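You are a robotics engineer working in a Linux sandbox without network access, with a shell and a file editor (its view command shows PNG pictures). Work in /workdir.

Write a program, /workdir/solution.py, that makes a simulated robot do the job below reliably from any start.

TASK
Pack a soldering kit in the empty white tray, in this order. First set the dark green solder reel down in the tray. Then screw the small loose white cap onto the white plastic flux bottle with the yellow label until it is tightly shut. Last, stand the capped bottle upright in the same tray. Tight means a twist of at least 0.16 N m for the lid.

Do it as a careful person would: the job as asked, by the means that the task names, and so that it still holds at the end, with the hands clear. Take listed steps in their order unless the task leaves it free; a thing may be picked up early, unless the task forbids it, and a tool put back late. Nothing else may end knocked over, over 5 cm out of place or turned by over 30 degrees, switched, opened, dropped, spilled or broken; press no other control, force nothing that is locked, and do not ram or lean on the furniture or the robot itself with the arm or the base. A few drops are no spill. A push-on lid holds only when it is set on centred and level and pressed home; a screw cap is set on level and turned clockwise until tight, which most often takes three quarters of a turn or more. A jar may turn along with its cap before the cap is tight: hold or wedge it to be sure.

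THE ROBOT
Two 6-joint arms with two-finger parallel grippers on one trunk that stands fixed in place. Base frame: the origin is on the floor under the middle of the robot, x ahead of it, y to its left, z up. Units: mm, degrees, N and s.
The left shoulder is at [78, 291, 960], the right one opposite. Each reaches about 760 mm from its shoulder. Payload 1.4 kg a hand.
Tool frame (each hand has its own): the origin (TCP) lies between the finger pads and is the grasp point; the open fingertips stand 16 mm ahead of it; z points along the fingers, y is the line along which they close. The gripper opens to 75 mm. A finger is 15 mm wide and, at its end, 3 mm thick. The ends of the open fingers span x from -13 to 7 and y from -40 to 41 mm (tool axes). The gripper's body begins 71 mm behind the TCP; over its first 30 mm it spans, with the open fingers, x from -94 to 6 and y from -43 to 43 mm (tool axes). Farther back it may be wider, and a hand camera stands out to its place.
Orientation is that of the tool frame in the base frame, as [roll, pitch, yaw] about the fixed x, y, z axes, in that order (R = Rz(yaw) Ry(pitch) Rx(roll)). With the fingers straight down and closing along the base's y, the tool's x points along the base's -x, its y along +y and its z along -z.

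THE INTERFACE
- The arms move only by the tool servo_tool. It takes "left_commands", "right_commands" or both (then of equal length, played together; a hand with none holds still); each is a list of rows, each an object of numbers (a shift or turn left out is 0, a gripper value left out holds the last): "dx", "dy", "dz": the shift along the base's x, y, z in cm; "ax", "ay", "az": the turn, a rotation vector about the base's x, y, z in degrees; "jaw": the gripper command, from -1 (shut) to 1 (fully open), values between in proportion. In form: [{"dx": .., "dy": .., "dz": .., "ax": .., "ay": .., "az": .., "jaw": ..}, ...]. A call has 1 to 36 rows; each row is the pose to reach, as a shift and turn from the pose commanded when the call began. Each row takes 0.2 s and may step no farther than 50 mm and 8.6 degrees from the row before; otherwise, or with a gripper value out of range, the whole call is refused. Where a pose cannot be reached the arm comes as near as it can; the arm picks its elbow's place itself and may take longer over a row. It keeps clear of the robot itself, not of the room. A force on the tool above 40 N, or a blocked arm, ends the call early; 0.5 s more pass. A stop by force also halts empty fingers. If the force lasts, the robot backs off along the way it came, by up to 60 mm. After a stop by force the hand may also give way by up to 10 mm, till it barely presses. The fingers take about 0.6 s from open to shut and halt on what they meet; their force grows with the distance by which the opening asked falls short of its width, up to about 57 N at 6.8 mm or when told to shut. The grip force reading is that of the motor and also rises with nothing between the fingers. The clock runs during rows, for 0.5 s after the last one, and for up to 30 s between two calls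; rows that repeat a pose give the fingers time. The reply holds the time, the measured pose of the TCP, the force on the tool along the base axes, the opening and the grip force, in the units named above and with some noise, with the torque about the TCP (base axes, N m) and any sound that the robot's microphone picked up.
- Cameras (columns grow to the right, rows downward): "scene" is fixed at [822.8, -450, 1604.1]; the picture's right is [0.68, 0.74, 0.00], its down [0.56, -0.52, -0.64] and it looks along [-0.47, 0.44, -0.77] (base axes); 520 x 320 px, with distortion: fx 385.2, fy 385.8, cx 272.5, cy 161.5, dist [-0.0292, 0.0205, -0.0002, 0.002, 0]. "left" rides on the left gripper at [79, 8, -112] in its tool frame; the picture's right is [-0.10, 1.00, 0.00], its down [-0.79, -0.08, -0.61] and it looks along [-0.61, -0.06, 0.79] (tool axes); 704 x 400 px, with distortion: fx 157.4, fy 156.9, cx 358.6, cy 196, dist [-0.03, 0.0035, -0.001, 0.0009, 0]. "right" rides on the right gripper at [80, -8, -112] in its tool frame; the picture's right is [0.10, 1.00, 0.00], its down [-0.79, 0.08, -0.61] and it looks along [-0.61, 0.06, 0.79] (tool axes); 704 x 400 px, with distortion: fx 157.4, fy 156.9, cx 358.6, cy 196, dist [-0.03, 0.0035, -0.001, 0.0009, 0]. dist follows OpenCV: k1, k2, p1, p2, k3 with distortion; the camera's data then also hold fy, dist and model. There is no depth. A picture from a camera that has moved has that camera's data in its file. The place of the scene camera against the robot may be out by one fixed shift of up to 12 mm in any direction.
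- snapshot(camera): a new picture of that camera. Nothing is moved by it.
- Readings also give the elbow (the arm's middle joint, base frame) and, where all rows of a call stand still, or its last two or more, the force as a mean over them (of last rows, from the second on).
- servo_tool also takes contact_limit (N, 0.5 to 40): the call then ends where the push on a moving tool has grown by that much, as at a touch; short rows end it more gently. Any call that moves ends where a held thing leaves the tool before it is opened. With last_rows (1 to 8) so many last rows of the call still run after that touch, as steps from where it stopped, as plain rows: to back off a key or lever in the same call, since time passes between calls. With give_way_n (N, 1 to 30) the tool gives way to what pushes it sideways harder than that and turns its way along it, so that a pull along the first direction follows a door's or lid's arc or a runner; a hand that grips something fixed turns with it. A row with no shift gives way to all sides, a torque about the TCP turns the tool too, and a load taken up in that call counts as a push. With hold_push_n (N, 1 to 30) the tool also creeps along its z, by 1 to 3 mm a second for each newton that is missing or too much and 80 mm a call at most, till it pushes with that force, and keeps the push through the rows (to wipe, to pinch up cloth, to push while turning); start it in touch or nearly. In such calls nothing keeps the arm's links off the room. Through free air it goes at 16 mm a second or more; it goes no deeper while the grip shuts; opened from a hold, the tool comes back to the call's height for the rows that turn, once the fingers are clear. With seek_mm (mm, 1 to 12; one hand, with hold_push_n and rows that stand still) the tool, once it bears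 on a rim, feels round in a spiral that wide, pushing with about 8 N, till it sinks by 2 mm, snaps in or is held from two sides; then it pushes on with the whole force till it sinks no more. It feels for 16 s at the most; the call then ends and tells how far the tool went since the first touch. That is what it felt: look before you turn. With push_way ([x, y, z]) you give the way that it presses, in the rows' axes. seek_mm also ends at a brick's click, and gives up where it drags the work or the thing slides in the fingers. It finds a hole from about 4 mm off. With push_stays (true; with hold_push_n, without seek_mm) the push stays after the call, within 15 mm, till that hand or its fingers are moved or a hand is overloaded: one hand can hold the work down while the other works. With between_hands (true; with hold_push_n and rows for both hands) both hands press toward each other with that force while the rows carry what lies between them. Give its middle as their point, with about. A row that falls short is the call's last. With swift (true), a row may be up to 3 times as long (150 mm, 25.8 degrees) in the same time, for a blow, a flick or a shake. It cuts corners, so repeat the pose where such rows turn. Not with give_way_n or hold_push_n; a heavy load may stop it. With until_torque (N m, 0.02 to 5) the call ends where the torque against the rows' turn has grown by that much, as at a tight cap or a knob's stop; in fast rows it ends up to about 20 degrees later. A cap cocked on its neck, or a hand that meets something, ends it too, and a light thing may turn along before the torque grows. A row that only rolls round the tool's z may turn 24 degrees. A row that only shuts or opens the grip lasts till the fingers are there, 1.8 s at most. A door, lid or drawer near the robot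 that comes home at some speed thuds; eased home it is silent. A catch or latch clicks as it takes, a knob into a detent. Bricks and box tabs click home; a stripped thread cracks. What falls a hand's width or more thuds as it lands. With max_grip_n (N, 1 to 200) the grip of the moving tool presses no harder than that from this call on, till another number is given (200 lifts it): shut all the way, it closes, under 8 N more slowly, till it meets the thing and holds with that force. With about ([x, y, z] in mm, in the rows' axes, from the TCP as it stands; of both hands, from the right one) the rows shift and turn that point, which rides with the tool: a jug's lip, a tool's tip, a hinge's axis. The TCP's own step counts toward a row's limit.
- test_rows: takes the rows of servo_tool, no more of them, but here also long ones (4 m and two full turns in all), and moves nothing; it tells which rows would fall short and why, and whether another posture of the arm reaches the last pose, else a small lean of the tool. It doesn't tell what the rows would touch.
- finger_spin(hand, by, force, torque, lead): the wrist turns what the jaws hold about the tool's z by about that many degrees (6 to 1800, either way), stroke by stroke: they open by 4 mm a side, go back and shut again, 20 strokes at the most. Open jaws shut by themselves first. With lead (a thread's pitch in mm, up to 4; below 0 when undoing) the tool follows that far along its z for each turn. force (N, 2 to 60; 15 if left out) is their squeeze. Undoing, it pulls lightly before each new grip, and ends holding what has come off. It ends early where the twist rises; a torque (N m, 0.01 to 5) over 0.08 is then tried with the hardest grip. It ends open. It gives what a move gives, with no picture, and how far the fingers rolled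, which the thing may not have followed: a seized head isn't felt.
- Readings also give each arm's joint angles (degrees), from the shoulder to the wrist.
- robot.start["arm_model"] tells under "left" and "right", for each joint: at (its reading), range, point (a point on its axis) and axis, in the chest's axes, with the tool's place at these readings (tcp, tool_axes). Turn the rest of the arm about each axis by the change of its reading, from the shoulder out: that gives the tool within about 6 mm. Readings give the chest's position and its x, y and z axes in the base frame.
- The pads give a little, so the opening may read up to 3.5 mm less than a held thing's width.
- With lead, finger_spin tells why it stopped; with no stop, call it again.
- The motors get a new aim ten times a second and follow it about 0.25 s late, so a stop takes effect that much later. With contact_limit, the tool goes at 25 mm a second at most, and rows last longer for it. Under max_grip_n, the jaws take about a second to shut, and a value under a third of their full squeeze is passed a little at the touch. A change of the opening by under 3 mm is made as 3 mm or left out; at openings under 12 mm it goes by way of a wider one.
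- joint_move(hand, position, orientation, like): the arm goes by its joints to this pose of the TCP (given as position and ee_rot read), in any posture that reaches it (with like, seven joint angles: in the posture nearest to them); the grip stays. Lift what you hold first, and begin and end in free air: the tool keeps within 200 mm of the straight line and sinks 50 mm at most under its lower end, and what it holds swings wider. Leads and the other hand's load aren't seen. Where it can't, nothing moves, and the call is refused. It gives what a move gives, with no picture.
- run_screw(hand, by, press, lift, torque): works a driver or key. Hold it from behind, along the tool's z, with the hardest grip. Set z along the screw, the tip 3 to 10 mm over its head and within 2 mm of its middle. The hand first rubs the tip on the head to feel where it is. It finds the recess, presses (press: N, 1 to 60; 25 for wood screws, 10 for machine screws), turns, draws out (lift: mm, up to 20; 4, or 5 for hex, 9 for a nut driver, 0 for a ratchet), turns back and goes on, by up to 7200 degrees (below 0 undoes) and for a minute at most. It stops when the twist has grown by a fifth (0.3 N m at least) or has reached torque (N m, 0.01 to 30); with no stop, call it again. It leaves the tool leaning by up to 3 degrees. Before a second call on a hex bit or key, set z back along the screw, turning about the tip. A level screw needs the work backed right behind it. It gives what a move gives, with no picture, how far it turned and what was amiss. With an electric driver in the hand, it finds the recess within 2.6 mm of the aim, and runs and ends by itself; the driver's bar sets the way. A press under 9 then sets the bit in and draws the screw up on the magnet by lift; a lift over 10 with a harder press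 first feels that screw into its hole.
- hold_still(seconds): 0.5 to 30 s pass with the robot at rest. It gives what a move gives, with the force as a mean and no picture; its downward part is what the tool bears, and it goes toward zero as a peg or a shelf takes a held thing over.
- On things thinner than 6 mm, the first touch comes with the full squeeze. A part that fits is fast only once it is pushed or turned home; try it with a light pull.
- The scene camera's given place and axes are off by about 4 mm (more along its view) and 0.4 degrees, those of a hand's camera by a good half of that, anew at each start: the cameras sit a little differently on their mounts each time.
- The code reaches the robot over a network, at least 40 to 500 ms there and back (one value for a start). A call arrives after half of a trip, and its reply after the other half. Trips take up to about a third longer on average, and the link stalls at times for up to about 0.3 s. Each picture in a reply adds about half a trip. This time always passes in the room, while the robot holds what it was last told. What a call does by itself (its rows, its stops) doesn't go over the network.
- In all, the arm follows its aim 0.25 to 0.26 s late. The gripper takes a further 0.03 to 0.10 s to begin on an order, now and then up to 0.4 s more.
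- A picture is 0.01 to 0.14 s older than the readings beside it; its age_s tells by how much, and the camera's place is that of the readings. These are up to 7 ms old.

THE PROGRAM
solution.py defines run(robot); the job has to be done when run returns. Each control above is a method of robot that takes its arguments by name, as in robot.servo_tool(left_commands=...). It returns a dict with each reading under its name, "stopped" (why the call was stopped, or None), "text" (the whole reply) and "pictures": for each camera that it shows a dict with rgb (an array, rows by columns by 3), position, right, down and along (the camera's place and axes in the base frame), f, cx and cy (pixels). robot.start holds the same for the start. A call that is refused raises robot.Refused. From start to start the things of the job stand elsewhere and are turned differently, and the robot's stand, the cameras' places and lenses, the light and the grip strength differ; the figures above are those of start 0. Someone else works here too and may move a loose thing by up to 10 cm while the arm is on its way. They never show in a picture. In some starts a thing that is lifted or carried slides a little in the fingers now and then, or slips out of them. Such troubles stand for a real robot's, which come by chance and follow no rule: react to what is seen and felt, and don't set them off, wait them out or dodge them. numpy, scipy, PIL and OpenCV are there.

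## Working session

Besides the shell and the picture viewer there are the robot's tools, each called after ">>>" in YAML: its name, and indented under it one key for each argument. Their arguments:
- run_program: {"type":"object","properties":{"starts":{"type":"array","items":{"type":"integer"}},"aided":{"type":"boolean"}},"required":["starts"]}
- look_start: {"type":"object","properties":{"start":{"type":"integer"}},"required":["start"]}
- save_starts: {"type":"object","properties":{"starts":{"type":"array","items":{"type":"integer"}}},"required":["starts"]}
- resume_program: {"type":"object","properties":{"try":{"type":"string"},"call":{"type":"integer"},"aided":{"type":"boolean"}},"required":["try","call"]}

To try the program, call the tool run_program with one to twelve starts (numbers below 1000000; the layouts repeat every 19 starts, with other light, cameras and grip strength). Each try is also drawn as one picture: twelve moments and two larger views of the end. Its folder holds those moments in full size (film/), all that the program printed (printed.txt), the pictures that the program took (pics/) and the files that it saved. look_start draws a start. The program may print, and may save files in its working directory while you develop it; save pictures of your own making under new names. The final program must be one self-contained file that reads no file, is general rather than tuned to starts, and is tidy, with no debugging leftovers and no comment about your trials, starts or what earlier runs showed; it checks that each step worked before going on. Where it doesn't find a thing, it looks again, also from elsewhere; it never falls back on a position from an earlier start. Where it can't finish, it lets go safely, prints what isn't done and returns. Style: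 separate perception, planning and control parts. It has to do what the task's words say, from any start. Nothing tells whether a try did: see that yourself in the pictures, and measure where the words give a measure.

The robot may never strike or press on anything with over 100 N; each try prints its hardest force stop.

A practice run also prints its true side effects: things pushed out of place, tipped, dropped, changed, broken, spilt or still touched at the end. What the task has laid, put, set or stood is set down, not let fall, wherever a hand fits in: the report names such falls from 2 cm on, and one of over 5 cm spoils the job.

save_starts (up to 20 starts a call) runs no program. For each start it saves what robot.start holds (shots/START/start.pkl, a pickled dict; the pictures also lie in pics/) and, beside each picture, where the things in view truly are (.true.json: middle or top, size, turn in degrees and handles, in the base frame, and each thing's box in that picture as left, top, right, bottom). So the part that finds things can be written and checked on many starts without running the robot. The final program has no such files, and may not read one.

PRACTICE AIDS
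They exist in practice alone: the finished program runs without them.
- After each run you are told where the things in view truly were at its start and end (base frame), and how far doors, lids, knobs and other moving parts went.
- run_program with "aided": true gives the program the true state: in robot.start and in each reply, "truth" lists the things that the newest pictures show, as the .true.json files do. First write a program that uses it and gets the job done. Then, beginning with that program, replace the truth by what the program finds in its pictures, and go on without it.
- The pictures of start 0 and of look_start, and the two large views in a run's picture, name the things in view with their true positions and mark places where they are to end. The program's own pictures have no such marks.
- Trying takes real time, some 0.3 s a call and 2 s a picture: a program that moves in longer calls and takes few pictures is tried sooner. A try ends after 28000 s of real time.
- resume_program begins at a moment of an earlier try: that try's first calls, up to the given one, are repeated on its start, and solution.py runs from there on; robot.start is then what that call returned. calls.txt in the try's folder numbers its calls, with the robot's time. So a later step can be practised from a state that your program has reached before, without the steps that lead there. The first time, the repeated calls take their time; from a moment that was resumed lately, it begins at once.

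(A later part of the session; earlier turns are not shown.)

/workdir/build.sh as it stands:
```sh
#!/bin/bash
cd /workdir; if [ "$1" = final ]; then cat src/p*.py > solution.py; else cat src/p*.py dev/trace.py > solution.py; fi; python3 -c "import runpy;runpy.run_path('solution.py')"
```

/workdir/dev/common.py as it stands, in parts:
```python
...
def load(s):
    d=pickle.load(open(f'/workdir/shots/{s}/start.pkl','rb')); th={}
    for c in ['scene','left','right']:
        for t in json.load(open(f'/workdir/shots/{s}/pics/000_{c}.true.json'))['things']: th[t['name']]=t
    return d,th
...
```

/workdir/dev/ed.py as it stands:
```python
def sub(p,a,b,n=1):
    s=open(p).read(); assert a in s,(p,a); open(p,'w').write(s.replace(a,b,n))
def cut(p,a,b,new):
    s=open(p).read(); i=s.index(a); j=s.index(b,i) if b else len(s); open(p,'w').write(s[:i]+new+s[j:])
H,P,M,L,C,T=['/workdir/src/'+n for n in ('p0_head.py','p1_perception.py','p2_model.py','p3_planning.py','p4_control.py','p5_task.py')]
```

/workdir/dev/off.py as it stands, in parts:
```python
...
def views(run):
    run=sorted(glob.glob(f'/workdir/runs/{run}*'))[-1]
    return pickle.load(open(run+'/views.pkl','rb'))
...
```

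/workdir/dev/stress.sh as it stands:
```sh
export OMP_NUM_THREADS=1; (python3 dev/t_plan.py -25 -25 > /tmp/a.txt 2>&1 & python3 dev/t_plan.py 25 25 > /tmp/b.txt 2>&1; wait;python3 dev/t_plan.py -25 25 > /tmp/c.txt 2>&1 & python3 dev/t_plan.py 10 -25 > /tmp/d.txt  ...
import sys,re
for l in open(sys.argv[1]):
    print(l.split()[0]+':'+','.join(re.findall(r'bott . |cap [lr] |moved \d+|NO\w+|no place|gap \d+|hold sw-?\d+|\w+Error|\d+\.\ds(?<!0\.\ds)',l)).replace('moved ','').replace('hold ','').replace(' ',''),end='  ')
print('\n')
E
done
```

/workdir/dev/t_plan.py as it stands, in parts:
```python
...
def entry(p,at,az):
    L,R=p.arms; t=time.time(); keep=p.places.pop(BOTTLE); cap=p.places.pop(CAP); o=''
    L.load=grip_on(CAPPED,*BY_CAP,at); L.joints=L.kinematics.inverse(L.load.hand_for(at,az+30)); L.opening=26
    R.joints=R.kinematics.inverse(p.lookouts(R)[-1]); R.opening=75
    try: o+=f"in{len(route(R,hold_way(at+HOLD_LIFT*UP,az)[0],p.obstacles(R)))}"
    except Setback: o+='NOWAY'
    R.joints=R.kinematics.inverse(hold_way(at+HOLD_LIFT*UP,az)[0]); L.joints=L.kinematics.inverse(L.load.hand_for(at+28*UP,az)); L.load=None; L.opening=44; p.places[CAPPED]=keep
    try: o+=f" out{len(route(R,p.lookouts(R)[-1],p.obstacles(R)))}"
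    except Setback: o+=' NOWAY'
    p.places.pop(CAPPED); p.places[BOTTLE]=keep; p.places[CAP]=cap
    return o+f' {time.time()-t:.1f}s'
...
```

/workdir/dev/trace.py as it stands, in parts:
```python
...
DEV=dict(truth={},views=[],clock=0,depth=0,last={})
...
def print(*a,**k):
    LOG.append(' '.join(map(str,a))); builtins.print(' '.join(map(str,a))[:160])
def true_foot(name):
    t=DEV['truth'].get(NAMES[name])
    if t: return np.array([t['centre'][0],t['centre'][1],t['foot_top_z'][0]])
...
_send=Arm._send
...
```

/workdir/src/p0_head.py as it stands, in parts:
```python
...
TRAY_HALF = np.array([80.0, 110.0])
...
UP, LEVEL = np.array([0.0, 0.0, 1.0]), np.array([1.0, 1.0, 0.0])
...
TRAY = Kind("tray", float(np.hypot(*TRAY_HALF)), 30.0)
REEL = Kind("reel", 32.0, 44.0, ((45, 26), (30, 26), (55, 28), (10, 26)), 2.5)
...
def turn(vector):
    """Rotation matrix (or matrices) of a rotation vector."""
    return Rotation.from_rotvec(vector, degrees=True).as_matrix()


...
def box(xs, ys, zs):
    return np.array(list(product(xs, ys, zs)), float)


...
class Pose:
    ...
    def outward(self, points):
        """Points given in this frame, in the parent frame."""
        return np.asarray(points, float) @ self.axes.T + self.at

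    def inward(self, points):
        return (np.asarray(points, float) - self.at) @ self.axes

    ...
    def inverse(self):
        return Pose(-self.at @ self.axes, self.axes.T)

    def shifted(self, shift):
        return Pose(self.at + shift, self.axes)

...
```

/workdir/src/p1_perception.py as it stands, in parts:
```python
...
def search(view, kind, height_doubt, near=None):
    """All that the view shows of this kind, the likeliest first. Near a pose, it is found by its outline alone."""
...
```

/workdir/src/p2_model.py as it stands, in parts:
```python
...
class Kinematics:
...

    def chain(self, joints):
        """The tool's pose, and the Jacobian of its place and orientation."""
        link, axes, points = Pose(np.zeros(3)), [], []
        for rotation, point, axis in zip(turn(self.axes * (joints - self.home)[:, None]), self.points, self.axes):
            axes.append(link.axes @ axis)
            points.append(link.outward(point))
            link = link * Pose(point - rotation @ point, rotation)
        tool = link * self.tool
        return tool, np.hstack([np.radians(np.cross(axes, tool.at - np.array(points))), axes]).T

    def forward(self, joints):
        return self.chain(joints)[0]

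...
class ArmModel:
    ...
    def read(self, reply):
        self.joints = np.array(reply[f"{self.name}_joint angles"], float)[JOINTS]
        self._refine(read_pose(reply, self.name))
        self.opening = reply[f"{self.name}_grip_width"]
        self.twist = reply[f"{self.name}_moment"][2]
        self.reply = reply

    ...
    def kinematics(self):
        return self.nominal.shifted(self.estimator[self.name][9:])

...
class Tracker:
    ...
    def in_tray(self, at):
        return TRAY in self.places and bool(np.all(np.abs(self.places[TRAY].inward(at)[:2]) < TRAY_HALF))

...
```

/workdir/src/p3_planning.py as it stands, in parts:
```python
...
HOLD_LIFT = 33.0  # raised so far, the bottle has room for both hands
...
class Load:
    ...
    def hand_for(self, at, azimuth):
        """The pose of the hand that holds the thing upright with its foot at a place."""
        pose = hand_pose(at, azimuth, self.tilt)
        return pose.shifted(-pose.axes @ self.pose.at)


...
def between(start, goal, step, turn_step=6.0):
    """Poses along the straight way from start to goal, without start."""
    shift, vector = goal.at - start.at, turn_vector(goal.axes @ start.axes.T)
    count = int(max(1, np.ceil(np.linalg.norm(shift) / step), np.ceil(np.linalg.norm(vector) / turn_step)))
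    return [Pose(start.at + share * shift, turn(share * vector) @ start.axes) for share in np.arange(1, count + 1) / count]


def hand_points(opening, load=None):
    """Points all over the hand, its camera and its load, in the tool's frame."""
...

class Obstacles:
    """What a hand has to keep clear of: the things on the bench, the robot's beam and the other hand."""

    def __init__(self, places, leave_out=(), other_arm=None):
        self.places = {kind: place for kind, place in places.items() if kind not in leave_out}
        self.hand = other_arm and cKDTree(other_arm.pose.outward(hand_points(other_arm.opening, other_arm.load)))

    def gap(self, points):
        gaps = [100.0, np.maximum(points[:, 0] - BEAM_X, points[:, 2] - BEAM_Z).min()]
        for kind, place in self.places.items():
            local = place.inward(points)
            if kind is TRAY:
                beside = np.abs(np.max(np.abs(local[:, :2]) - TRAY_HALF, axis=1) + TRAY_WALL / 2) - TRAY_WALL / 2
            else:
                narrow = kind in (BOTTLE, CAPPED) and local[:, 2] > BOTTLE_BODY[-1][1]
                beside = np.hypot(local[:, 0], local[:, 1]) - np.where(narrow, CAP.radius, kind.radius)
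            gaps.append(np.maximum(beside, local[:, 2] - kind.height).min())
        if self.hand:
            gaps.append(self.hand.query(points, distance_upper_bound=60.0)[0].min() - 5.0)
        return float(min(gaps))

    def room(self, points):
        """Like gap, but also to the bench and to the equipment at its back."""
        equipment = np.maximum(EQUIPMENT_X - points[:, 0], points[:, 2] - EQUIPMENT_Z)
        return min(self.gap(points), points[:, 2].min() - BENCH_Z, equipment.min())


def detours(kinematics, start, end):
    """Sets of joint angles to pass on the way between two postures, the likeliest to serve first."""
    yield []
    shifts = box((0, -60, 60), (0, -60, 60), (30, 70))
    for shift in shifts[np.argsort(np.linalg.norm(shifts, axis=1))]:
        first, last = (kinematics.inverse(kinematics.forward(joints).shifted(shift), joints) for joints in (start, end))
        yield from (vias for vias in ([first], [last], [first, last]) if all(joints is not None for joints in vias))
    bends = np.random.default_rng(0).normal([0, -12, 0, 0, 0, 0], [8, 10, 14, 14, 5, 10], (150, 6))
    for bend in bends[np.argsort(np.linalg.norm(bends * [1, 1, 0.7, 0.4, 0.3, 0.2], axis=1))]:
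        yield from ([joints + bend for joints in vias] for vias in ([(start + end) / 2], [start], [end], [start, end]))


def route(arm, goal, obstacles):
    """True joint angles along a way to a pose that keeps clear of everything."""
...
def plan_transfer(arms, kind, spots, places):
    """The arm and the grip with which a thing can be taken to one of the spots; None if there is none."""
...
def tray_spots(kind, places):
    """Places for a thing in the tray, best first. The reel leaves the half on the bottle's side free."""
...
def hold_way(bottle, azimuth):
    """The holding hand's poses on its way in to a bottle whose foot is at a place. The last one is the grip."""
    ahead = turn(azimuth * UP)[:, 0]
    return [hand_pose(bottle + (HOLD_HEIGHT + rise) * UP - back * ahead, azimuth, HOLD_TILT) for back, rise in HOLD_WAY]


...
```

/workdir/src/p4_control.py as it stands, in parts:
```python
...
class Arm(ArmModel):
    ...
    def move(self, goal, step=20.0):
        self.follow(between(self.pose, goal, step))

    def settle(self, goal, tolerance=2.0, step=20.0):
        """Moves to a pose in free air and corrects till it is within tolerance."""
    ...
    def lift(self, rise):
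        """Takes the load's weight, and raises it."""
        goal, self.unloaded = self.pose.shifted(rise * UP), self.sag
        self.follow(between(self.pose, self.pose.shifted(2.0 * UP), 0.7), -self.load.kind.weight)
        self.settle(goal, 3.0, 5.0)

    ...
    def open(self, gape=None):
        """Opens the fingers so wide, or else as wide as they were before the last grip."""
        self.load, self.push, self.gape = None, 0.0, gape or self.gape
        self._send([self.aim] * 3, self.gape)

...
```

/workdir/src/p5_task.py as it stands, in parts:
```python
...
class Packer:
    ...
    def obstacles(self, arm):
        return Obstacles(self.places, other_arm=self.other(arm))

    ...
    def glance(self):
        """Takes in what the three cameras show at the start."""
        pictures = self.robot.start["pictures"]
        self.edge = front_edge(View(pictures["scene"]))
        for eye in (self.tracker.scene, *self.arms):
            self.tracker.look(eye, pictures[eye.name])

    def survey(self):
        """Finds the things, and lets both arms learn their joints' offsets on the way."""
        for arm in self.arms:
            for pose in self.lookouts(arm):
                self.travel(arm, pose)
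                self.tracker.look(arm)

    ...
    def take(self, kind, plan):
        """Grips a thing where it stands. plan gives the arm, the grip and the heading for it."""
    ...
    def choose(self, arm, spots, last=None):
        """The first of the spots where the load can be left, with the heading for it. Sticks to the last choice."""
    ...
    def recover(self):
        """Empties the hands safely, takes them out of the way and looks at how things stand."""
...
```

View /workdir/runs/028_start30/film.png

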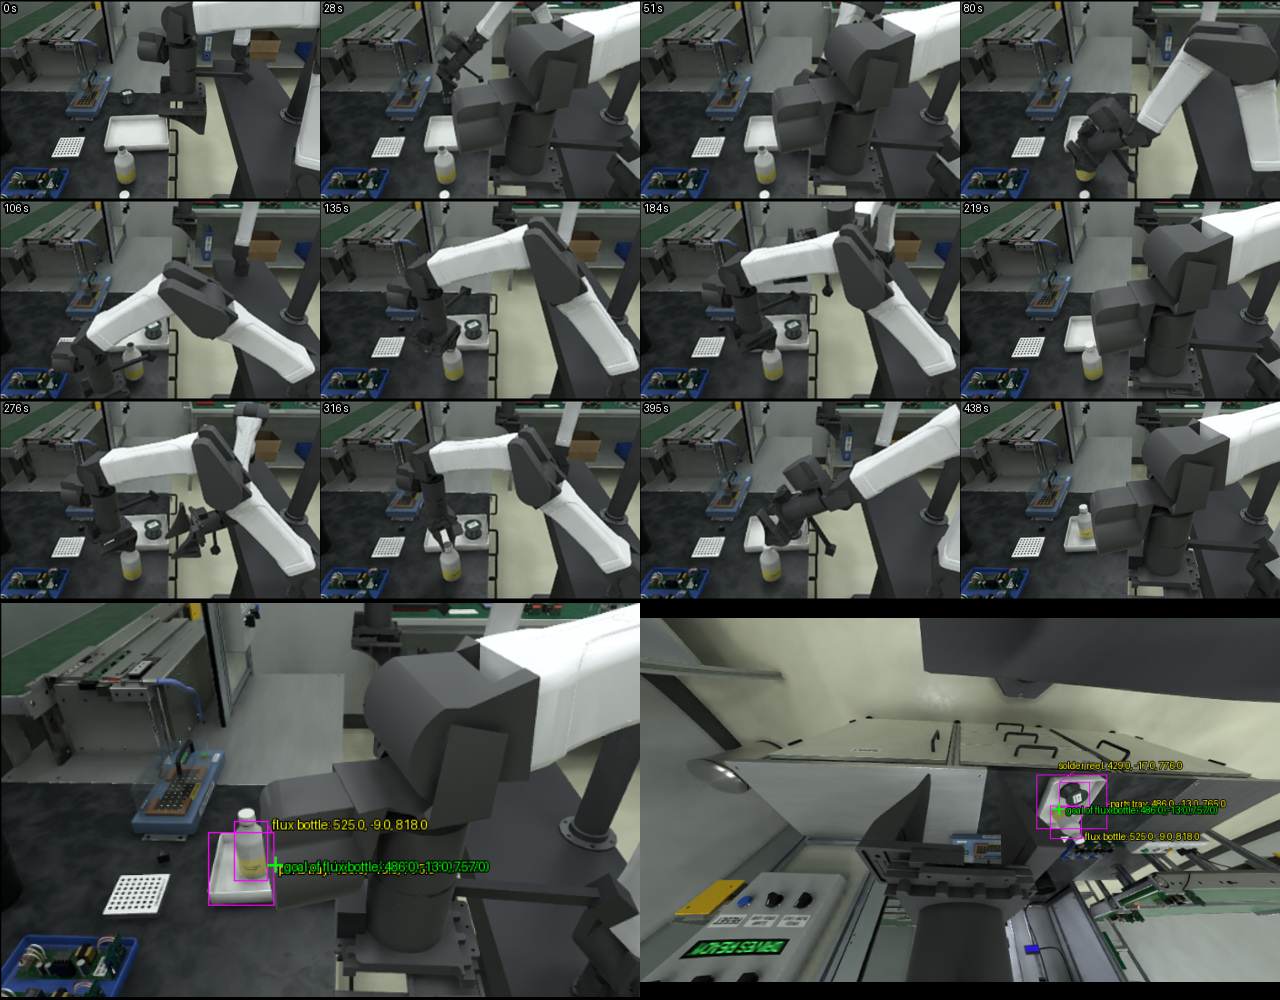

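```bash
cd /workdir && cat > /tmp/e.py <<'E'
exec(open('/workdir/dev/ed.py').read())
cut(M,'''    def chain(self, joints):''','''    def forward(self, joints):''','''    def skeleton(self, joints):
        """The tool's pose, and a point and the direction of each joint's axis."""
        link, points, axes = Pose(np.zeros(3)), [], []
        for rotation, point, axis in zip(turn(self.axes * (joints - self.home)[:, None]), self.points, self.axes):
            points.append(link.outward(point))
            axes.append(link.axes @ axis)
            link = link * Pose(point - rotation @ point, rotation)
        return link * self.tool, np.array(points), np.array(axes)

    def chain(self, joints):
        """The tool's pose, and the Jacobian of its place and orientation."""
        tool, points, axes = self.skeleton(joints)
        return tool, np.hstack([np.radians(np.cross(axes, tool.at - points)), axes]).T

''')
sub(M,"return self.chain(joints)[0]","return self.skeleton(joints)[0]")
cut(L,'''class Obstacles:''','''    def gap(''','''class Obstacles:
    """What a hand has to keep clear of: the things on the bench, the robot's beam and the other arm."""

    def __init__(self, places, leave_out=(), other_arm=None):
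        self.places = {kind: place for kind, place in places.items() if kind not in leave_out}
        self.limbs = []  # as points with a thickness around them
        if other_arm:
            tool, joints, _ = other_arm.kinematics.skeleton(other_arm.true_joints)
            links = np.linspace(joints[1:-2], joints[2:-1], 12).reshape(-1, 3)
            hand = tool.outward(hand_points(other_arm.opening, other_arm.load))
            self.limbs = [(cKDTree(links), 55.0), (cKDTree(hand), 5.0)]

''')
sub(L,'''        if self.hand:
            gaps.append(self.hand.query(points, distance_upper_bound=60.0)[0].min() - 5.0)
''','''        for limb, thickness in self.limbs:
            gaps.append(limb.query(points, distance_upper_bound=thickness + 55.0)[0].min() - thickness)
''')
sub(L,'''    shifts = box((0, -60, 60), (0, -60, 60), (30, 70))
    for shift in shifts[np.argsort(np.linalg.norm(shifts, axis=1))]:
        first, last = (kinematics.inverse(kinematics.forward(joints).shifted(shift), joints) for joints in (start, end))
        yield from (vias for vias in ([first], [last], [first, last]) if all(joints is not None for joints in vias))
''','''    shifts = np.vstack([np.zeros(3), box((0, -60, 60), (0, -60, 60), (30, 70))])
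    for shift in shifts[np.argsort(np.linalg.norm(shifts, axis=1))]:
        poses = [kinematics.forward(joints).shifted(shift) for joints in (start, end)]
        line = [kinematics.inverse(poses[0], start)]
        for pose in between(*poses, 80.0, 20.0):
            line.append(kinematics.inverse(pose, line[-1]))
        for vias in (line[:1], line[-1:], [line[0], line[-1]], line):
            if all(joints is not None and np.abs(joints - (start + end) / 2).max() < 120.0 for joints in vias):
                yield vias
''')
sub('/workdir/dev/t_plan.py','''    try: o+=f"in{len(route(R,hold_way(at+HOLD_LIFT*UP,az)[0],p.obstacles(R)))}"''','''    try: r=route(R,hold_way(at+HOLD_LIFT*UP,az)[0],p.obstacles(R)); o+=f"in{len(r)} z{max(R.kinematics.forward(j).at[2] for j in r):.0f}"''')
E
python3 /tmp/e.py && ./build.sh && OMP_NUM_THREADS=1 python3 dev/t_plan.py | grep -oE "^[0-9]+|gap.*hold sw-?[0-9]+|NO\w*" | paste -sd' ' | fold -w 200; bash dev/stress.sh; cat /tmp/[abcd].txt | grep -oE "in[0-9]+ z[0-9]+" | sort | uniq -c | sort -k3 | tail -5
```

```text
0 gap 50 in47 z1000 out34 0.1s hold sw0 1 gap 64 in51 z1000 out36 0.1s hold sw0 2 gap 56 in54 z1000 out38 0.1s hold sw-12 3 gap 50 in33 z991 out33 0.1s hold sw0 4 gap 50 in33 z991 out33 0.1s hold sw0 
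5 gap 32 in47 z1000 out32 0.2s hold sw0 6 gap 56 in34 z992 out34 0.1s hold sw0 7 gap 45 in57 z1000 out39 0.1s hold sw-12 8 gap 52 in46 z1000 out31 0.1s hold sw0 9 gap 61 in33 z991 out33 0.1s hold sw0 
10 gap 56 in50 z1000 out36 0.1s hold sw0 11 gap 35 in61 z1000 out61 0.2s hold sw-36 12 gap 31 in63 z1000 out63 0.2s hold sw-36 13 gap 52 in51 z1000 out37 0.2s hold sw-12 14 gap 43 in33 z991 out33 0.1s
 hold sw0 15 gap 30 in59 z1000 out59 0.1s hold sw-24 16 gap 50 in47 z1000 out33 0.1s hold sw0 17 gap 40 in33 z991 out33 0.1s hold sw0 18 gap 45 in55 z1000 out55 0.1s hold sw-24
0:gap50,sw0  1:gap64,sw0  2:capl,85,bottl,76,gap56,sw0  3:bottl,53,gap60,sw0  4:bottl,31,gap50,sw0  5:bottl,16,gap44,sw0  6:bottl,32,gap68,sw0  7:bottl,124,gap45,sw0  8:bottl,35,gap45,sw0  9:bottl,66,gap83,sw0,capl,116  10:gap56,sw0  11:bottl,77,gap32,sw-12  12:bottl,60,gap28,sw-24  13:bottl,93,gap73,sw0  14:bottl,34,gap48,sw0  15:bottl,193,gap56,sw0  16:gap50,sw0  17:bottl,136,gap94,sw0  18:bottl,35,gap19,sw0  

0:gap50,sw0  1:gap64,sw0  2:gap56,sw-12  3:gap50,sw0  4:gap50,sw0  5:gap32,sw0  6:gap56,sw0  7:gap53,sw-36,capl,35  8:gap20,sw-12  9:gap56,sw0  10:gap56,sw0  11:gap28,sw-24  12:gap50,sw-48  13:gap53,sw-12  14:gap43,sw0  15:bottl,60,gap30,sw-24  16:gap50,sw0  17:bottl,59,gap33,sw0  18:gap45,sw-24  

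0:gap50,sw0  1:gap64,sw0  2:capl,85,bottl,76,gap56,sw0  3:bottl,53,gap60,sw0  4:bottl,31,gap50,sw0  5:bottl,17,gap34,sw0  6:bottl,32,gap68,sw0  7:bottl,124,gap45,sw0  8:bottl,49,gap58,sw0  9:bottl,66,gap83,sw0,capl,116  10:gap56,sw0  11:bottl,77,gap32,sw-12  12:bottl,165,gap32,sw0  13:bottl,93,gap73,sw0  14:bottl,34,gap48,sw0  15:bottl,193,gap56,sw0  16:gap50,sw0  17:bottl,136,gap94,sw0  18:bottl,211,gap90,sw0  

0:gap50,sw0  1:gap64,sw0  2:gap56,sw-12  3:bottl,10,gap50,sw0  4:gap50,sw0  5:gap32,sw0  6:gap56,sw0  7:gap53,sw-36,capl,31  8:gap52,sw0  9:bottl,16,gap58,sw0  10:gap56,sw0  11:gap28,sw-24  12:bottl,11,gap50,sw-48  13:gap53,sw-12  14:gap43,sw0  15:bottl,60,gap30,sw-24  16:gap50,sw0  17:bottl,81,gap37,sw0  18:gap45,sw-24  

      1 in39 z998
      1 in39 z999
      1 in40 z999
      1 in44 z999
      1 in54 z999
```

```bash
cd /workdir && for r in $(grep -lE "left the tool|slipped out|has slid" runs/02[4-8]*/trace.txt); do echo "== $r"; grep -E "left the tool|slipped out|has slid" -m1 -B9 -A6 $r | grep -E "close_on|leave|# call|\* call|! call|While" | sed 's/  */ /g' | cut -c1-140; done; grep -E "close_on|# call|\* call|While|leave|set_down|take " runs/028_start28/trace.txt | tail -22 | sed 's/  */ /g' | cut -c1-140
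```

```text
== runs/024_start2/trace.txt
 50.4 close_on reel [24]
 52.2 leave right [25]
 53.7 # call 26 in hand [5.4 1.2 2.9] tilt 0 believed [ 2.1 -0.1 3.9] z 750.0 w 62.1
 59.8 ! call 29 ['stopped in row 4 (right hand): the held thing left the tool; the commanded pose is now the measured one']
 59.8 # call 29 in hand [59.3 5. 35.9] tilt 0 believed [ 2.4 -0.5 5.6] z 750.0 w 0.0
While trying to set the reel down in the tray: the right arm was stopped: stopped in row 4 (right hand): the held thing left the tool; the c
== runs/025_start2/trace.txt
 47.2 close_on reel [23]
 49.0 leave right [24]
 50.5 # call 25 in hand [6. 3.5 2.2] tilt 0 believed [ 4.4 -0. 2.6] z 750.0 w 61.5
 56.6 ! call 28 ['stopped in row 3 (right hand): the held thing left the tool; the commanded pose is now the measured one']
 56.6 # call 28 in hand [61.7 -7.6 33.4] tilt 0 believed [ 4.1 -0.3 3.6] z 750.0 w 0.0
While trying to set the reel down in the tray: the right arm was stopped: stopped in row 3 (right hand): the held thing left the tool; the c
== runs/025_start7/trace.txt
 46.0 close_on reel [26]
 47.8 leave right [27]
 49.3 # call 28 in hand [ 3.8 0.2 -1.1] tilt 1 believed [-0.4 -0. 2.6] z 750.0 w 61.3
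 50.8 # call 29 in hand [10. -0.4 4.9] tilt 2 believed [-0.4 -0. 2.6] z 755.0 w 63.0
 53.3 # call 31 in hand [17.7 -0.3 10.1] tilt 0 believed [-0.4 -0. 2.6] z 781.0 w 62.4
While trying to set the reel down in the tray: the reel has slid in the fingers.
== runs/026_start13/trace.txt
 38.2 close_on reel [22]
 39.6 leave right [23]
 40.8 # call 24 in hand [3.5 3.9 2.8] tilt 0 believed [ 2.6 -0.3 3.6] z 750.0 w 61.3
 42.5 # call 25 in hand [16.1 4.7 16.3] tilt 0 believed [ 2.6 -0.3 3.6] z 750.0 w 62.4
While trying to set the reel down in the tray: the reel has slid in the fingers.
== runs/026_start14/trace.txt
 45.4 close_on reel [24]
 47.0 leave right [25]
 48.4 # call 26 in hand [ 6.5 -0.6 4.3] tilt 0 believed [5.5 0.1 3. ] z 750.0 w 62.1
 56.1 ! call 31 ['stopped in row 5 (right hand): the held thing left the tool; the commanded pose is now the measured one']
 56.1 # call 31 in hand [ 60.3 -17.4 48.7] tilt 0 believed [ 7. -0.9 8.5] z 750.0 w 0.0
While trying to set the reel down in the tray: the right arm was stopped: stopped in row 5 (right hand): the held thing left the tool; the c
== runs/027_start21/trace.txt
 41.9 close_on reel [23]
 43.5 leave right [24]
 44.8 # call 25 in hand [3.9 1.9 3.7] tilt 0 believed [1.9 0. 3.5] z 750.0 w 61.8
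 51.7 ! call 30 ['stopped in row 5 (right hand): the held thing left the tool; the commanded pose is now the measured one']
 51.7 # call 30 in hand [ 60.1 -47.2 39. ] tilt 0 believed [ 2.2 -0.9 7. ] z 750.0 w 0.0
While trying to set the reel down in the tray: the right arm was stopped: stopped in row 5 (right hand): the held thing left the tool; the c
 125.8 set_down left [454. 250. 750.] -7.231750055152073 [84]
 132.7 take cap [90]
 144.9 close_on cap [100]
 148.2 # call 103 in hand [-1.5 -0.7 10. ] tilt 0 believed [-2.4 0.2 8. ] z 752.0 w 26.7
 157.2 # call 106 in hand [-1.9 1.9 9.9] tilt 1 believed [-2.4 0.1 8. ] z 894.0 w 26.7
 180.6 # call 118 in hand [-2. 0.9 70.6] tilt 0 believed [-4.1 0.2 67.1] z 750.0 w 26.7
 187.6 # call 120 in hand [-2.9 -2.1 71. ] tilt 0 believed [-4.1 0.2 67.1] z 750.0 w 26.7
 196.0 close_on cap [124]
 199.7 # call 126 in hand [ 2. 0.7 71.1] tilt 0 believed [-0. -0.4 71.1] z 750.0 w 26.4
 206.7 # call 128 in hand [ 0.6 -1.7 72.4] tilt 0 believed [-0. -0.4 71.1] z 750.0 w 26.4
 217.5 close_on cap [134]
 229.6 # call 138 in hand [ 1.4 1.3 75.2] tilt 0 believed [-0.1 -0.1 72.2] z 752.0 w 26.4
 236.8 close_on capped bottle [144]
 261.9 take capped bottle [161]
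 289.2 close_on capped bottle [174]
 290.6 * call 175 flux bottle [462.0, 136.0, 814.0] tilt 0 yaw 169.0
 290.6 * call 175 lid [462.0, 136.0, 874.0] tilt 0 yaw 60.0
 290.6 leave left [175]
 291.8 # call 176 in hand [-0.7 1.3 -1.1] tilt 0 believed [-3.8 -0.1 -0.7] z 752.0 w 53.5
 298.5 # call 181 in hand [2. 0.7 0.5] tilt 0 believed [-3.9 -0.1 0. ] z 797.0 w 53.5
 301.3 set_down left [514.6 -90.8 754. ] -40.683118800594116 [185]
 303.0 # call 186 in hand [ 1.3 -1.9 0. ] tilt 0 believed [-4. -0. 0.8] z 754.0 w 53.5
```

```bash
cd /workdir && cat xb.sh dev/x_base.py dev/off.py dev/peek.py; ls dev; python3 - <<'E'
import pickle
v=pickle.load(open('/workdir/runs/028_start30/views.pkl','rb'))
print(v[3]['truth']['solder reel'])
import numpy as np
st=pickle.load(open('/workdir/runs/028_start30/start.pkl','rb'))
print(st['arm_model']['right']['range'])
E
```

```text
#!/bin/bash
cd /workdir; cat src/p*.py dev/trace.py dev/x_base.py dev/$1.py > solution.py; python3 -c "import runpy;runpy.run_path('solution.py')"
def over_neck(self):
    """dev: cap in hand over the neck"""
    self.survey(); self.make_capping_room(BOTTLE); self.take_cap()
    arm=self.left; self.tracker.look(arm); arm.lift(20.0)
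    for _ in range(2):
        at=self.places[BOTTLE].at; az=arm.heading_to(at)+STROKE[0]
        self.travel(arm, arm.load.hand_for(at + (BOTTLE.height + CAP_HOVER) * UP, az)); at=self.locate(arm,BOTTLE)
    return arm,at,az
def rel():
    T=DEV['truth']; return np.subtract(T['lid']['centre'],T['flux bottle']['centre'])
def vis(self,arm):
    """cap foot relative to the mouth, in tool axes, from one picture: z-tight and free fits"""
    v=self.tracker.view(arm); v.pose=arm.calibration.camera(arm.joints)[0]
    c=arm.pose*arm.load.pose; sc=fit_outline(v,cap_edges,c,3,0.3); 
    vb=v.without([c.outward(body(CAP))]); sb=fit_outline(vb,bottle_edges,self.places[BOTTLE],4,3)
    d=sc.pose.at-sb.pose.at-128*UP
    return f"cap-mouth {np.round(d,2).tolist()} capfit {np.round(arm.pose.inward(sc.pose.at),2).tolist()} {sc.support:.2f} bot {np.round(sb.pose.at,2).tolist()} {sb.support:.2f}"
"""offline access to the views of a run"""
import sys, glob, pickle, numpy as np, cv2
np.set_printoptions(suppress=True, precision=2, linewidth=180)
exec(''.join(open(f).read() for f in sorted(glob.glob('/workdir/src/p*.py'))))
KINDS={k.name:k for k in (TRAY,REEL,CAP,BOTTLE,CAPPED)}
NAMES={'tray':'parts tray','reel':'solder reel','cap':'lid','bottle':'flux bottle','capped bottle':'flux bottle'}
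def views(run):
    run=sorted(glob.glob(f'/workdir/runs/{run}*'))[-1]
    return pickle.load(open(run+'/views.pkl','rb'))
def mk(d,mask=True):
    at,ax=d['pose']
    v=View(dict(rgb=cv2.imdecode(d['png'],1),position=at,right=ax[:,0],down=ax[:,1],along=ax[:,2],f=d['focal'][0],fy=d['focal'][1],cx=d['centre'][0],cy=d['centre'][1],dist=d['lens']))
    if mask: v=v.without(Pose(h[1],h[2]).outward(part) for h in d['hands'] for part in hand_parts(h[3]))
    return v
def true_pose(d,name):
    t=d['truth'].get(NAMES[name])
    if t is None: return None
    return Pose(np.array([t['centre'][0],t['centre'][1],t['foot_top_z'][0]]),turn((t['yaw'] if name=='tray' else 0)*UP))
def draw(v,items=(),zoom=2,crop=None,shade=True,gamma=1):
    im=v.rgb.copy()
    if gamma!=1: im=np.uint8(255*(im/255)**gamma)
    im=cv2.resize(im,None,fx=zoom,fy=zoom,interpolation=cv2.INTER_CUBIC)
    if shade:
        for c in cv2.findContours(cv2.resize(v.clear,None,fx=zoom,fy=zoom,interpolation=cv2.INTER_NEAREST),cv2.RETR_LIST,cv2.CHAIN_APPROX_NONE)[0]: cv2.polylines(im,[c],True,(0,120,255),1)
    for kind,pose,col in items:
        for pts,_ in EDGES[kind](v,pose):
            for p in v.project(pts): cv2.circle(im,tuple(np.int32(np.round((p+0.5)*zoom-0.5)).tolist()),0 if zoom<4 else 1,col,-1)
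    if crop is not None:
        c,h=crop; c=np.int32((np.array(c)+.5)*zoom); h=int(h*zoom); im=cv2.copyMakeBorder(im,h,h,h,h,0); c=np.clip(c,0,[im.shape[1]-2*h,im.shape[0]-2*h]); im=im[c[1]:c[1]+2*h,c[0]:c[0]+2*h].copy()
    return im
def sheet(ims,cols,out):
    H=max(i.shape[0] for i in ims); W=max(i.shape[1] for i in ims)
    rows=(len(ims)+cols-1)//cols; S=np.zeros((rows*H,cols*W,3),np.uint8)
    for k,i in enumerate(ims): S[k//cols*H:k//cols*H+i.shape[0],k%cols*W:k%cols*W+i.shape[1]]=i
    cv2.imwrite('/workdir/view/'+out,S[:,:,::-1])
def quality(v,kind,p,turns=()):
    s=fit_outline(v,EDGES[kind],p,4,3,[UP] if kind is TRAY else turns)
    if s is None: return 0,None
    st,off,_,_=edge_profiles(v,EDGES[kind],s.pose,1.5,np.zeros((0,3)))
    return float(np.mean(st[:,len(off)//2]/(st.max(1)+3))),s
def tune(setp,x0,steps,items,rounds=3):
    x=np.array(x0,float); steps=np.array(steps,float)
    def f(x):
        setp(x); return np.mean([quality(*i)[0] for i in items])
    best=f(x); print('start',x,round(best,4))
    for r in range(rounds):
        for k in range(len(x)):
            for sg in (1,-1):
                moved=False
                while True:
                    y=x.copy(); y[k]+=sg*steps[k]; q=f(y)
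                    if q>best+2e-4: best,x,moved=q,y,True
                    else: break
                if moved: break
        print(r,x,round(best,4)); steps=steps*0.6
    setp(x); return x
exec(open('/workdir/dev/replay.py').read().replace("__name__=='__main__'","False"))
def peek(run,idx,kinds,zoom=1.5):
    run=glob.glob(f'/workdir/runs/{run}')[0]; ims=[]; f=Tracker._sight; cur={}
    def g(self,view,kind,eye):
        s=f(self,view,kind,eye)
        if cur['i'] in idx and kind.name in kinds:
            print(cur['i'],kind.name,s and (s.pose.at,round(s.support,2),round(s.visible,2)),'true',true_pose(cur['d'],kind.name).at,'known',self.places.get(kind) and self.places[kind].at)
            ims.append(draw(self._unobstructed(view,kind),([(kind,s.pose,(255,0,0))] if s else [])+[(kind,true_pose(cur['d'],kind.name),(0,255,0))],zoom=zoom))
        return s
    class Stop(Exception): pass
    def hook(i,d,*a):
        if i>max(idx): raise Stop
        cur.update(i=i,d=d)
    Tracker._sight=g
    try: replay(run,hook)
    except Stop: pass
    Tracker._sight=f
    return ims
003_start12.pkl
003_start8.pkl
an1.py
an2.py
an3.py
an4.py
an5.py
an6.py
batch.py
batch2.py
batch3.py
col.py
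common.py
crop.py
crops.py
ed.py
exp1.py
exp2.py
exp3.py
exp4.py
exp5.py
exp6.py
exp7.py
exp8.py
exp_base.py
geo.py
kin.py
lay.py
manh.py
meet.py
neck.py
off.py
overview.py
peek.py
prof.py
reach.py
replay.py
seat.py
stress.sh
sum.py
t_perc.py
t_plan.py
trace.py
x1.py
x2.py
x3.py
x4.py
x_base.py
zoom.py
{'name': 'solder reel', 'centre': [560.0, -228.0, 772.0], 'size': [64.0, 64.0, 44.0], 'yaw': -153.0, 'tilt': 0, 'foot_top_z': [750.0, 794.0]}
[[-148.0, 173.0], [-88.0, 118.0], [0.0, 0.0], [2.0, 175.0], [-88.0, 88.0], [2.0, 178.0], [-118.0, 118.0]]
```

```bash
cd /workdir && cat > dev/x5.py <<'E'
def reel_state():
    t=DEV['truth']['solder reel']; tr=DEV['truth']['parts tray']
    loc=Pose(np.array(tr['centre']),turn(tr['yaw']*UP)).inward(t['centre'])
    return f"reel {t['centre']} tilt {t['tilt']} yaw {t['yaw']} z {t['foot_top_z']} d {-np.max(np.abs(loc[:2])-TRAY_HALF):.0f} tray {tr['centre']} {tr['yaw']} {tr['tilt']}"
def drop(self,d):
    spots=lambda: tray_spots(REEL,self.places)
    arm=self.take(REEL,lambda: plan_transfer(self.arms,REEL,spots(),self.places))
    arm.lift(15.0); at,az=self.choose(arm,spots()); goal=arm.load.hand_for(at+45*UP,az)
    arm.settle(arm.pose.shifted((goal.at[2]-arm.pose.at[2])*UP),4.0,12.0)
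    tray=self.places[TRAY]; path=between(arm.pose,goal,1.0)
    k=next(i for i,p in enumerate(path) if -np.max(np.abs(tray.inward(p.outward(arm.load.pose.at))[:2])-TRAY_HALF)>d)
    arm.move(path[max(k-22,0)],15.0)
    aims=[arm.aim+arm.kinematics.inverse(path[min(max(k-22,0)+s,len(path)-1)],arm.true_joints)-arm.true_joints for s in (15,30)]
    arm._send(aims[:1]); arm.load=None; arm.push=0.0; arm._send([aims[1]+0]*3,75.0)
    self.recover(); self.survey(); print('d',d,reel_state())
def work(self):
    self.glance(); self.survey()
    key=round(DEV['truth']['solder reel']['centre'][0])
    for d in {483:(-25,-10),414:(-15,5),535:(-7,10),587:(0,-18),434:(8,-3),525:(18,3)}[key]:
        drop(self,d)
        if DEV['truth']['solder reel']['tilt']>5 or self.tracker.in_tray(true_foot('reel')): break
    return []
Packer.work=work
E
./xb.sh x5
```

```text
(no output)
```

>>> run_program:
  starts: [19,20,23,25,27,29]
  aided: true

```text
start 19: the program ran to its end; ended at 124 s after 83 calls; force stops 0; side effects: solder reel tipped; spare tray was pushed out of place; solder reel was let fall 4 cm into its place; picture: runs/029_start19/film.png
truly, at the start (base frame, mm): solder reel middle [483.0, -223.0, 772.0], turned 173.0 degrees; parts tray middle [512.0, -75.0, 765.0], turned 81.0 degrees; flux bottle middle [423.0, 121.0, 814.0], turned -31.0 degrees; lid middle [432.0, 270.0, 758.0], turned -90.0 degrees; calibration plate middle [657.0, 95.0, 757.0], turned -86.0 degrees
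truly, at the end (base frame, mm): solder reel middle [557.0, -180.0, 782.0], turned 174.0 degrees; parts tray middle [549.0, -37.0, 765.0], turned 81.0 degrees; flux bottle middle [423.0, 121.0, 814.0], turned -31.0 degrees; lid middle [432.0, 270.0, 758.0], turned -90.0 degrees
truly, parts that move: inspect button slides from 0 (shut) to 3 (open) mm: -0 at the start, -0 to -0 on the way, -0 at the end; tester hood turns from 0 (shut) to 92 (open) degrees: -0 at the start, -0 to -0 on the way, -0 at the end; test button slides from 0 (shut) to 3 (open) mm: -0 at the start, -0 to -0 on the way, -0 at the end; tool drawer slides from 0 (shut) to 380 (open) mm: 0 at the start, 0 to 0 on the way, 0 at the end; spares drawer slides from 0 (shut) to 380 (open) mm: 0 at the start, 0 to 0 on the way, 0 at the end
d -25 reel [514.0, -173.0, 772.0] tilt 0 yaw 143.0 z [750.0, 794.0] d -60 tray [549.0, -37.0, 765.0] 81.0 0
d -10 reel [557.0, -180.0, 782.0] tilt 90 yaw 174.0 z [740.0, 824.0] d -60 tray [549.0, -37.0, 765.0] 81.0 0
The kit is packed.

start 20: the program ran to its end; ended at 72 s after 48 calls; force stops 0; side effects: solder reel was let fall 2 cm into its place; picture: runs/029_start20/film.png
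truly, at the start (base frame, mm): solder reel middle [414.0, -371.0, 772.0], turned -179.0 degrees; parts tray middle [503.0, -118.0, 765.0], turned 131.0 degrees; flux bottle middle [400.0, 160.0, 814.0], turned 100.0 degrees; lid middle [490.0, 172.0, 758.0], turned -90.0 degrees
truly, at the end (base frame, mm): solder reel middle [441.0, -254.0, 786.0], turned -166.0 degrees; parts tray middle [506.0, -114.0, 765.0], turned 132.0 degrees; flux bottle middle [400.0, 160.0, 814.0], turned 100.0 degrees; lid middle [490.0, 172.0, 758.0], turned -90.0 degrees
truly, parts that move: inspect button slides from 0 (shut) to 3 (open) mm: -0 at the start, -0 to -0 on the way, -0 at the end; read code button slides from 0 (shut) to 3 (open) mm: -0 at the start, -0 to -0 on the way, -0 at the end; tester hood turns from 0 (shut) to 92 (open) degrees: -0 at the start, -0 to -0 on the way, -0 at the end; test button slides from 0 (shut) to 3 (open) mm: -0 at the start, -0 to -0 on the way, -0 at the end; tool drawer slides from 0 (shut) to 380 (open) mm: 0 at the start, 0 to 0 on the way, 0 at the end; spares drawer slides from 0 (shut) to 380 (open) mm: 0 at the start, 0 to 0 on the way, 0 at the end
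d -15 reel [441.0, -254.0, 786.0] tilt 33 yaw -166.0 z [744.0, 827.0] d -32 tray [506.0, -114.0, 765.0] 132.0 0
The kit is packed.

start 23: the program ran to its end; ended at 92 s after 49 calls; force stops 0; side effects: solder reel tipped; solder reel was let fall 4 cm into its place; picture: runs/029_start23/film.png
truly, at the start (base frame, mm): solder reel middle [535.0, -391.0, 772.0], turned 174.0 degrees; parts tray middle [546.0, -30.0, 765.0], turned -13.0 degrees; flux bottle middle [474.0, 150.0, 814.0], turned -133.0 degrees; lid middle [540.0, 239.0, 758.0], turned -90.0 degrees
truly, at the end (base frame, mm): solder reel middle [522.0, -195.0, 782.0], turned 162.0 degrees; parts tray middle [546.0, -30.0, 765.0], turned -13.0 degrees; flux bottle middle [474.0, 150.0, 814.0], turned -133.0 degrees; lid middle [540.0, 239.0, 758.0], turned -90.0 degrees
truly, parts that move: tester hood turns from 0 (shut) to 92 (open) degrees: -0 at the start, -0 to -0 on the way, -0 at the end; test button slides from 0 (shut) to 3 (open) mm: -0 at the start, -0 to -0 on the way, -0 at the end; tool drawer slides from 0 (shut) to 380 (open) mm: 0 at the start, 0 to 0 on the way, 0 at the end; spares drawer slides from 0 (shut) to 380 (open) mm: 0 at the start, 0 to 0 on the way, 0 at the end
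d -7 reel [522.0, -195.0, 782.0] tilt 90 yaw 162.0 z [748.0, 816.0] d -56 tray [546.0, -30.0, 765.0] -13.0 0
The kit is packed.

start 25: the program ran to its end; ended at 83 s after 48 calls; force stops 0; side effects: solder reel tipped; picture: runs/029_start25/film.png
truly, at the start (base frame, mm): solder reel middle [587.0, -333.0, 772.0], turned 163.0 degrees; parts tray middle [521.0, -128.0, 765.0], turned 8.0 degrees; flux bottle middle [486.0, 188.0, 814.0], turned -115.0 degrees; lid middle [501.0, 270.0, 758.0], turned -90.0 degrees
truly, at the end (base frame, mm): solder reel middle [535.0, -295.0, 782.0], turned -173.0 degrees; parts tray middle [521.0, -128.0, 765.0], turned 8.0 degrees; flux bottle middle [486.0, 188.0, 814.0], turned -115.0 degrees; lid middle [501.0, 270.0, 758.0], turned -90.0 degrees
truly, parts that move: tester hood turns from 0 (shut) to 92 (open) degrees: -0 at the start, -0 to -0 on the way, -0 at the end; test button slides from 0 (shut) to 3 (open) mm: -0 at the start, -0 to -0 on the way, -0 at the end; tool drawer slides from 0 (shut) to 380 (open) mm: 0 at the start, 0 to 0 on the way, 0 at the end; spares drawer slides from 0 (shut) to 380 (open) mm: 0 at the start, 0 to 0 on the way, 0 at the end
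d 0 reel [535.0, -295.0, 782.0] tilt 90 yaw -173.0 z [739.0, 825.0] d -57 tray [521.0, -128.0, 765.0] 8.0 0
The kit is packed.

start 27: the program ran to its end; ended at 74 s after 49 calls; force stops 0; side effects: solder reel tipped; solder reel was let fall 4 cm into its place; picture: runs/029_start27/film.png
truly, at the start (base frame, mm): solder reel middle [434.0, -451.0, 772.0], turned -53.0 degrees; parts tray middle [550.0, -182.0, 765.0], turned 173.0 degrees; flux bottle middle [428.0, 43.0, 814.0], turned -112.0 degrees; lid middle [490.0, 167.0, 758.0], turned -90.0 degrees; tester hood middle [723.0, -265.0, 837.0], turned to -0.0 degrees (shut 0.0, open 92.0)
truly, at the end (base frame, mm): solder reel middle [507.0, -350.0, 782.0], turned -7.0 degrees; parts tray middle [550.0, -182.0, 765.0], turned 173.0 degrees; flux bottle middle [428.0, 43.0, 814.0], turned -112.0 degrees; lid middle [490.0, 167.0, 758.0], turned -90.0 degrees
truly, parts that move: tester hood turns from 0 (shut) to 92 (open) degrees: -0 at the start, -0 to -0 on the way, -0 at the end; inspect button slides from 0 (shut) to 3 (open) mm: -0 at the start, -0 to -0 on the way, -0 at the end; read code button slides from 0 (shut) to 3 (open) mm: -0 at the start, -0 to -0 on the way, -0 at the end; test button slides from 0 (shut) to 3 (open) mm: -0 at the start, -0 to -0 on the way, -0 at the end; tool drawer slides from 0 (shut) to 380 (open) mm: 0 at the start, 0 to 0 on the way, 0 at the end; spares drawer slides from 0 (shut) to 380 (open) mm: 0 at the start, 0 to 0 on the way, 0 at the end
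d 8 reel [507.0, -350.0, 782.0] tilt 90 yaw -7.0 z [741.0, 823.0] d -62 tray [550.0, -182.0, 765.0] 173.0 0
The kit is packed.

start 29: the program ran to its end; ended at 28 s after 15 calls; force stops 0; side effects: none; picture: runs/029_start29/film.png
truly, at the start (base frame, mm): solder reel middle [525.0, -397.0, 772.0], turned -44.0 degrees; parts tray middle [524.0, -86.0, 765.0], turned 169.0 degrees; flux bottle middle [398.0, 141.0, 814.0], turned 144.0 degrees; lid middle [490.0, 214.0, 758.0], turned -90.0 degrees
truly, at the end (base frame, mm): solder reel middle [442.0, -359.0, 772.0], turned -39.0 degrees; parts tray middle [524.0, -86.0, 765.0], turned 169.0 degrees; flux bottle middle [398.0, 141.0, 814.0], turned 144.0 degrees; test button middle [705.0, -360.0, 794.0], slid to -0.0 (shut 0.0, open 3.0); tester hood middle [723.0, -215.0, 837.0], turned to -0.0 degrees (shut 0.0, open 92.0); spanner middle [450.0, -240.0, 546.0], turned -85.0 degrees; lid middle [490.0, 214.0, 758.0], turned -90.0 degrees; tool drawer middle [542.0, -103.0, 578.0], slid to 0.0 (shut 0.0, open 380.0); plug-in relay middle [705.0, -35.0, 759.0], turned -70.0 degrees
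truly, parts that move: inspect button slides from 0 (shut) to 3 (open) mm: -0 at the start, -0 to -0 on the way, -0 at the end; tester hood turns from 0 (shut) to 92 (open) degrees: -0 at the start, -0 to -0 on the way, -0 at the end; test button slides from 0 (shut) to 3 (open) mm: -0 at the start, -0 to -0 on the way, -0 at the end; tool drawer slides from 0 (shut) to 380 (open) mm: 0 at the start, 0 to 0 on the way, 0 at the end
ine 1893, in work
    drop(self,d)
    ~~~~^^^^^^^^
  File "solution.py", line 1880, in drop
    arm=self.take(REEL,lambda: plan_transfer(self.arms,REEL,spots(),self.places))
  File "solution.py", line 1794, in g
    try: r=f(self,*a,**k)
           ~^^^^^^^^^^^^^
  File "solution.py", line 1396, in take
    at = self.locate(arm, kind)
  File "solution.py", line 1378, in locate
    raise Setback(f"the {kind.name} is no longer where it was")
<run_path>.Setback: the reel is no longer where it was
```

```bash
cd /workdir && for r in $(grep -lE "left the tool|slipped out" runs/0*/trace.txt runs/0*/printed.txt | xargs -n1 dirname | sort -u); do python3 - $r <<'E'
import sys,pickle,os,re,numpy as np
r=sys.argv[1]
if not os.path.exists(r+'/views.pkl'): print(r,'-'); sys.exit()
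f=r+'/trace.txt' if os.path.exists(r+'/trace.txt') else r+'/printed.txt'
t=open(f).read(); m=re.search(r'call (\d+) \[.stopped in row (\d+).*left the tool',t)
if not m: print(r,'?'); sys.exit()
n=int(m[1]); V=pickle.load(open(r+'/views.pkl','rb'))
b=[v for v in V if v['n']<n][-1]; a=[v for v in V if v['n']>n][0]; p=[v for v in V if v['n']<n and v['truth']['solder reel']['centre'][2]<773][-1]
tr=a['truth']['parts tray']; c,s=np.cos(np.radians(tr['yaw'])),np.sin(np.radians(tr['yaw']))
d=np.subtract(a['truth']['solder reel']['centre'],tr['centre'])[:2]@np.array([[c,-s],[s,c]])
print(r,'row',m[2],'picked',p['truth']['solder reel']['centre'],'before',b['truth']['solder reel']['centre'],'after',a['truth']['solder reel']['centre'],'wall d',round(-np.max(np.abs(d)-[80,110])))
E
done; cat runs/027_start21/calls.txt | sed -n '22,32p' | cut -c1-160; grep -n "reel \[" runs/028_start29/trace.txt runs/029_start29/trace.txt | cut -c1-200 | head
```

```text
runs/005_start0 -
runs/017_start2 row 3 picked [503.0, -334.0, 772.0] before [503.0, -334.0, 786.0] after [507.0, -331.0, 772.0] wall d -182
runs/017_start3 row 1 picked [508.0, -288.0, 772.0] before [507.0, -289.0, 786.0] after [507.0, -306.0, 772.0] wall d -102
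runs/024_start2 row 4 picked [564.0, -347.0, 772.0] before [563.0, -348.0, 785.0] after [563.0, -345.0, 772.0] wall d -198
runs/025_start2 row 3 picked [503.0, -334.0, 772.0] before [503.0, -334.0, 786.0] after [501.0, -346.0, 772.0] wall d -196
runs/026_start14 row 5 picked [578.0, -311.0, 772.0] before [578.0, -313.0, 824.0] after [558.0, -269.0, 772.0] wall d -121
runs/027_start21 row 5 picked [503.0, -334.0, 772.0] before [502.0, -335.0, 823.0] after [493.0, -309.0, 772.0] wall d -159
22 40.1 s snapshot
23 41.9 s servo_tool
24 43.5 s servo_tool
25 44.8 s servo_tool
26 46.1 s servo_tool
27 46.4 s snapshot
28 48.7 s servo_tool
29 49.0 s snapshot
30 51.7 s servo_tool
31 53.1 s servo_tool
32 54.0 s servo_tool
runs/028_start29/trace.txt:18:  22.1  pack reel [12]
runs/028_start29/trace.txt:25:  34.0     close_on reel [20]
runs/029_start29/trace.txt:20:  27.6       * call 14 solder reel [442.0, -359.0, 772.0] tilt 0 yaw -39.0
```

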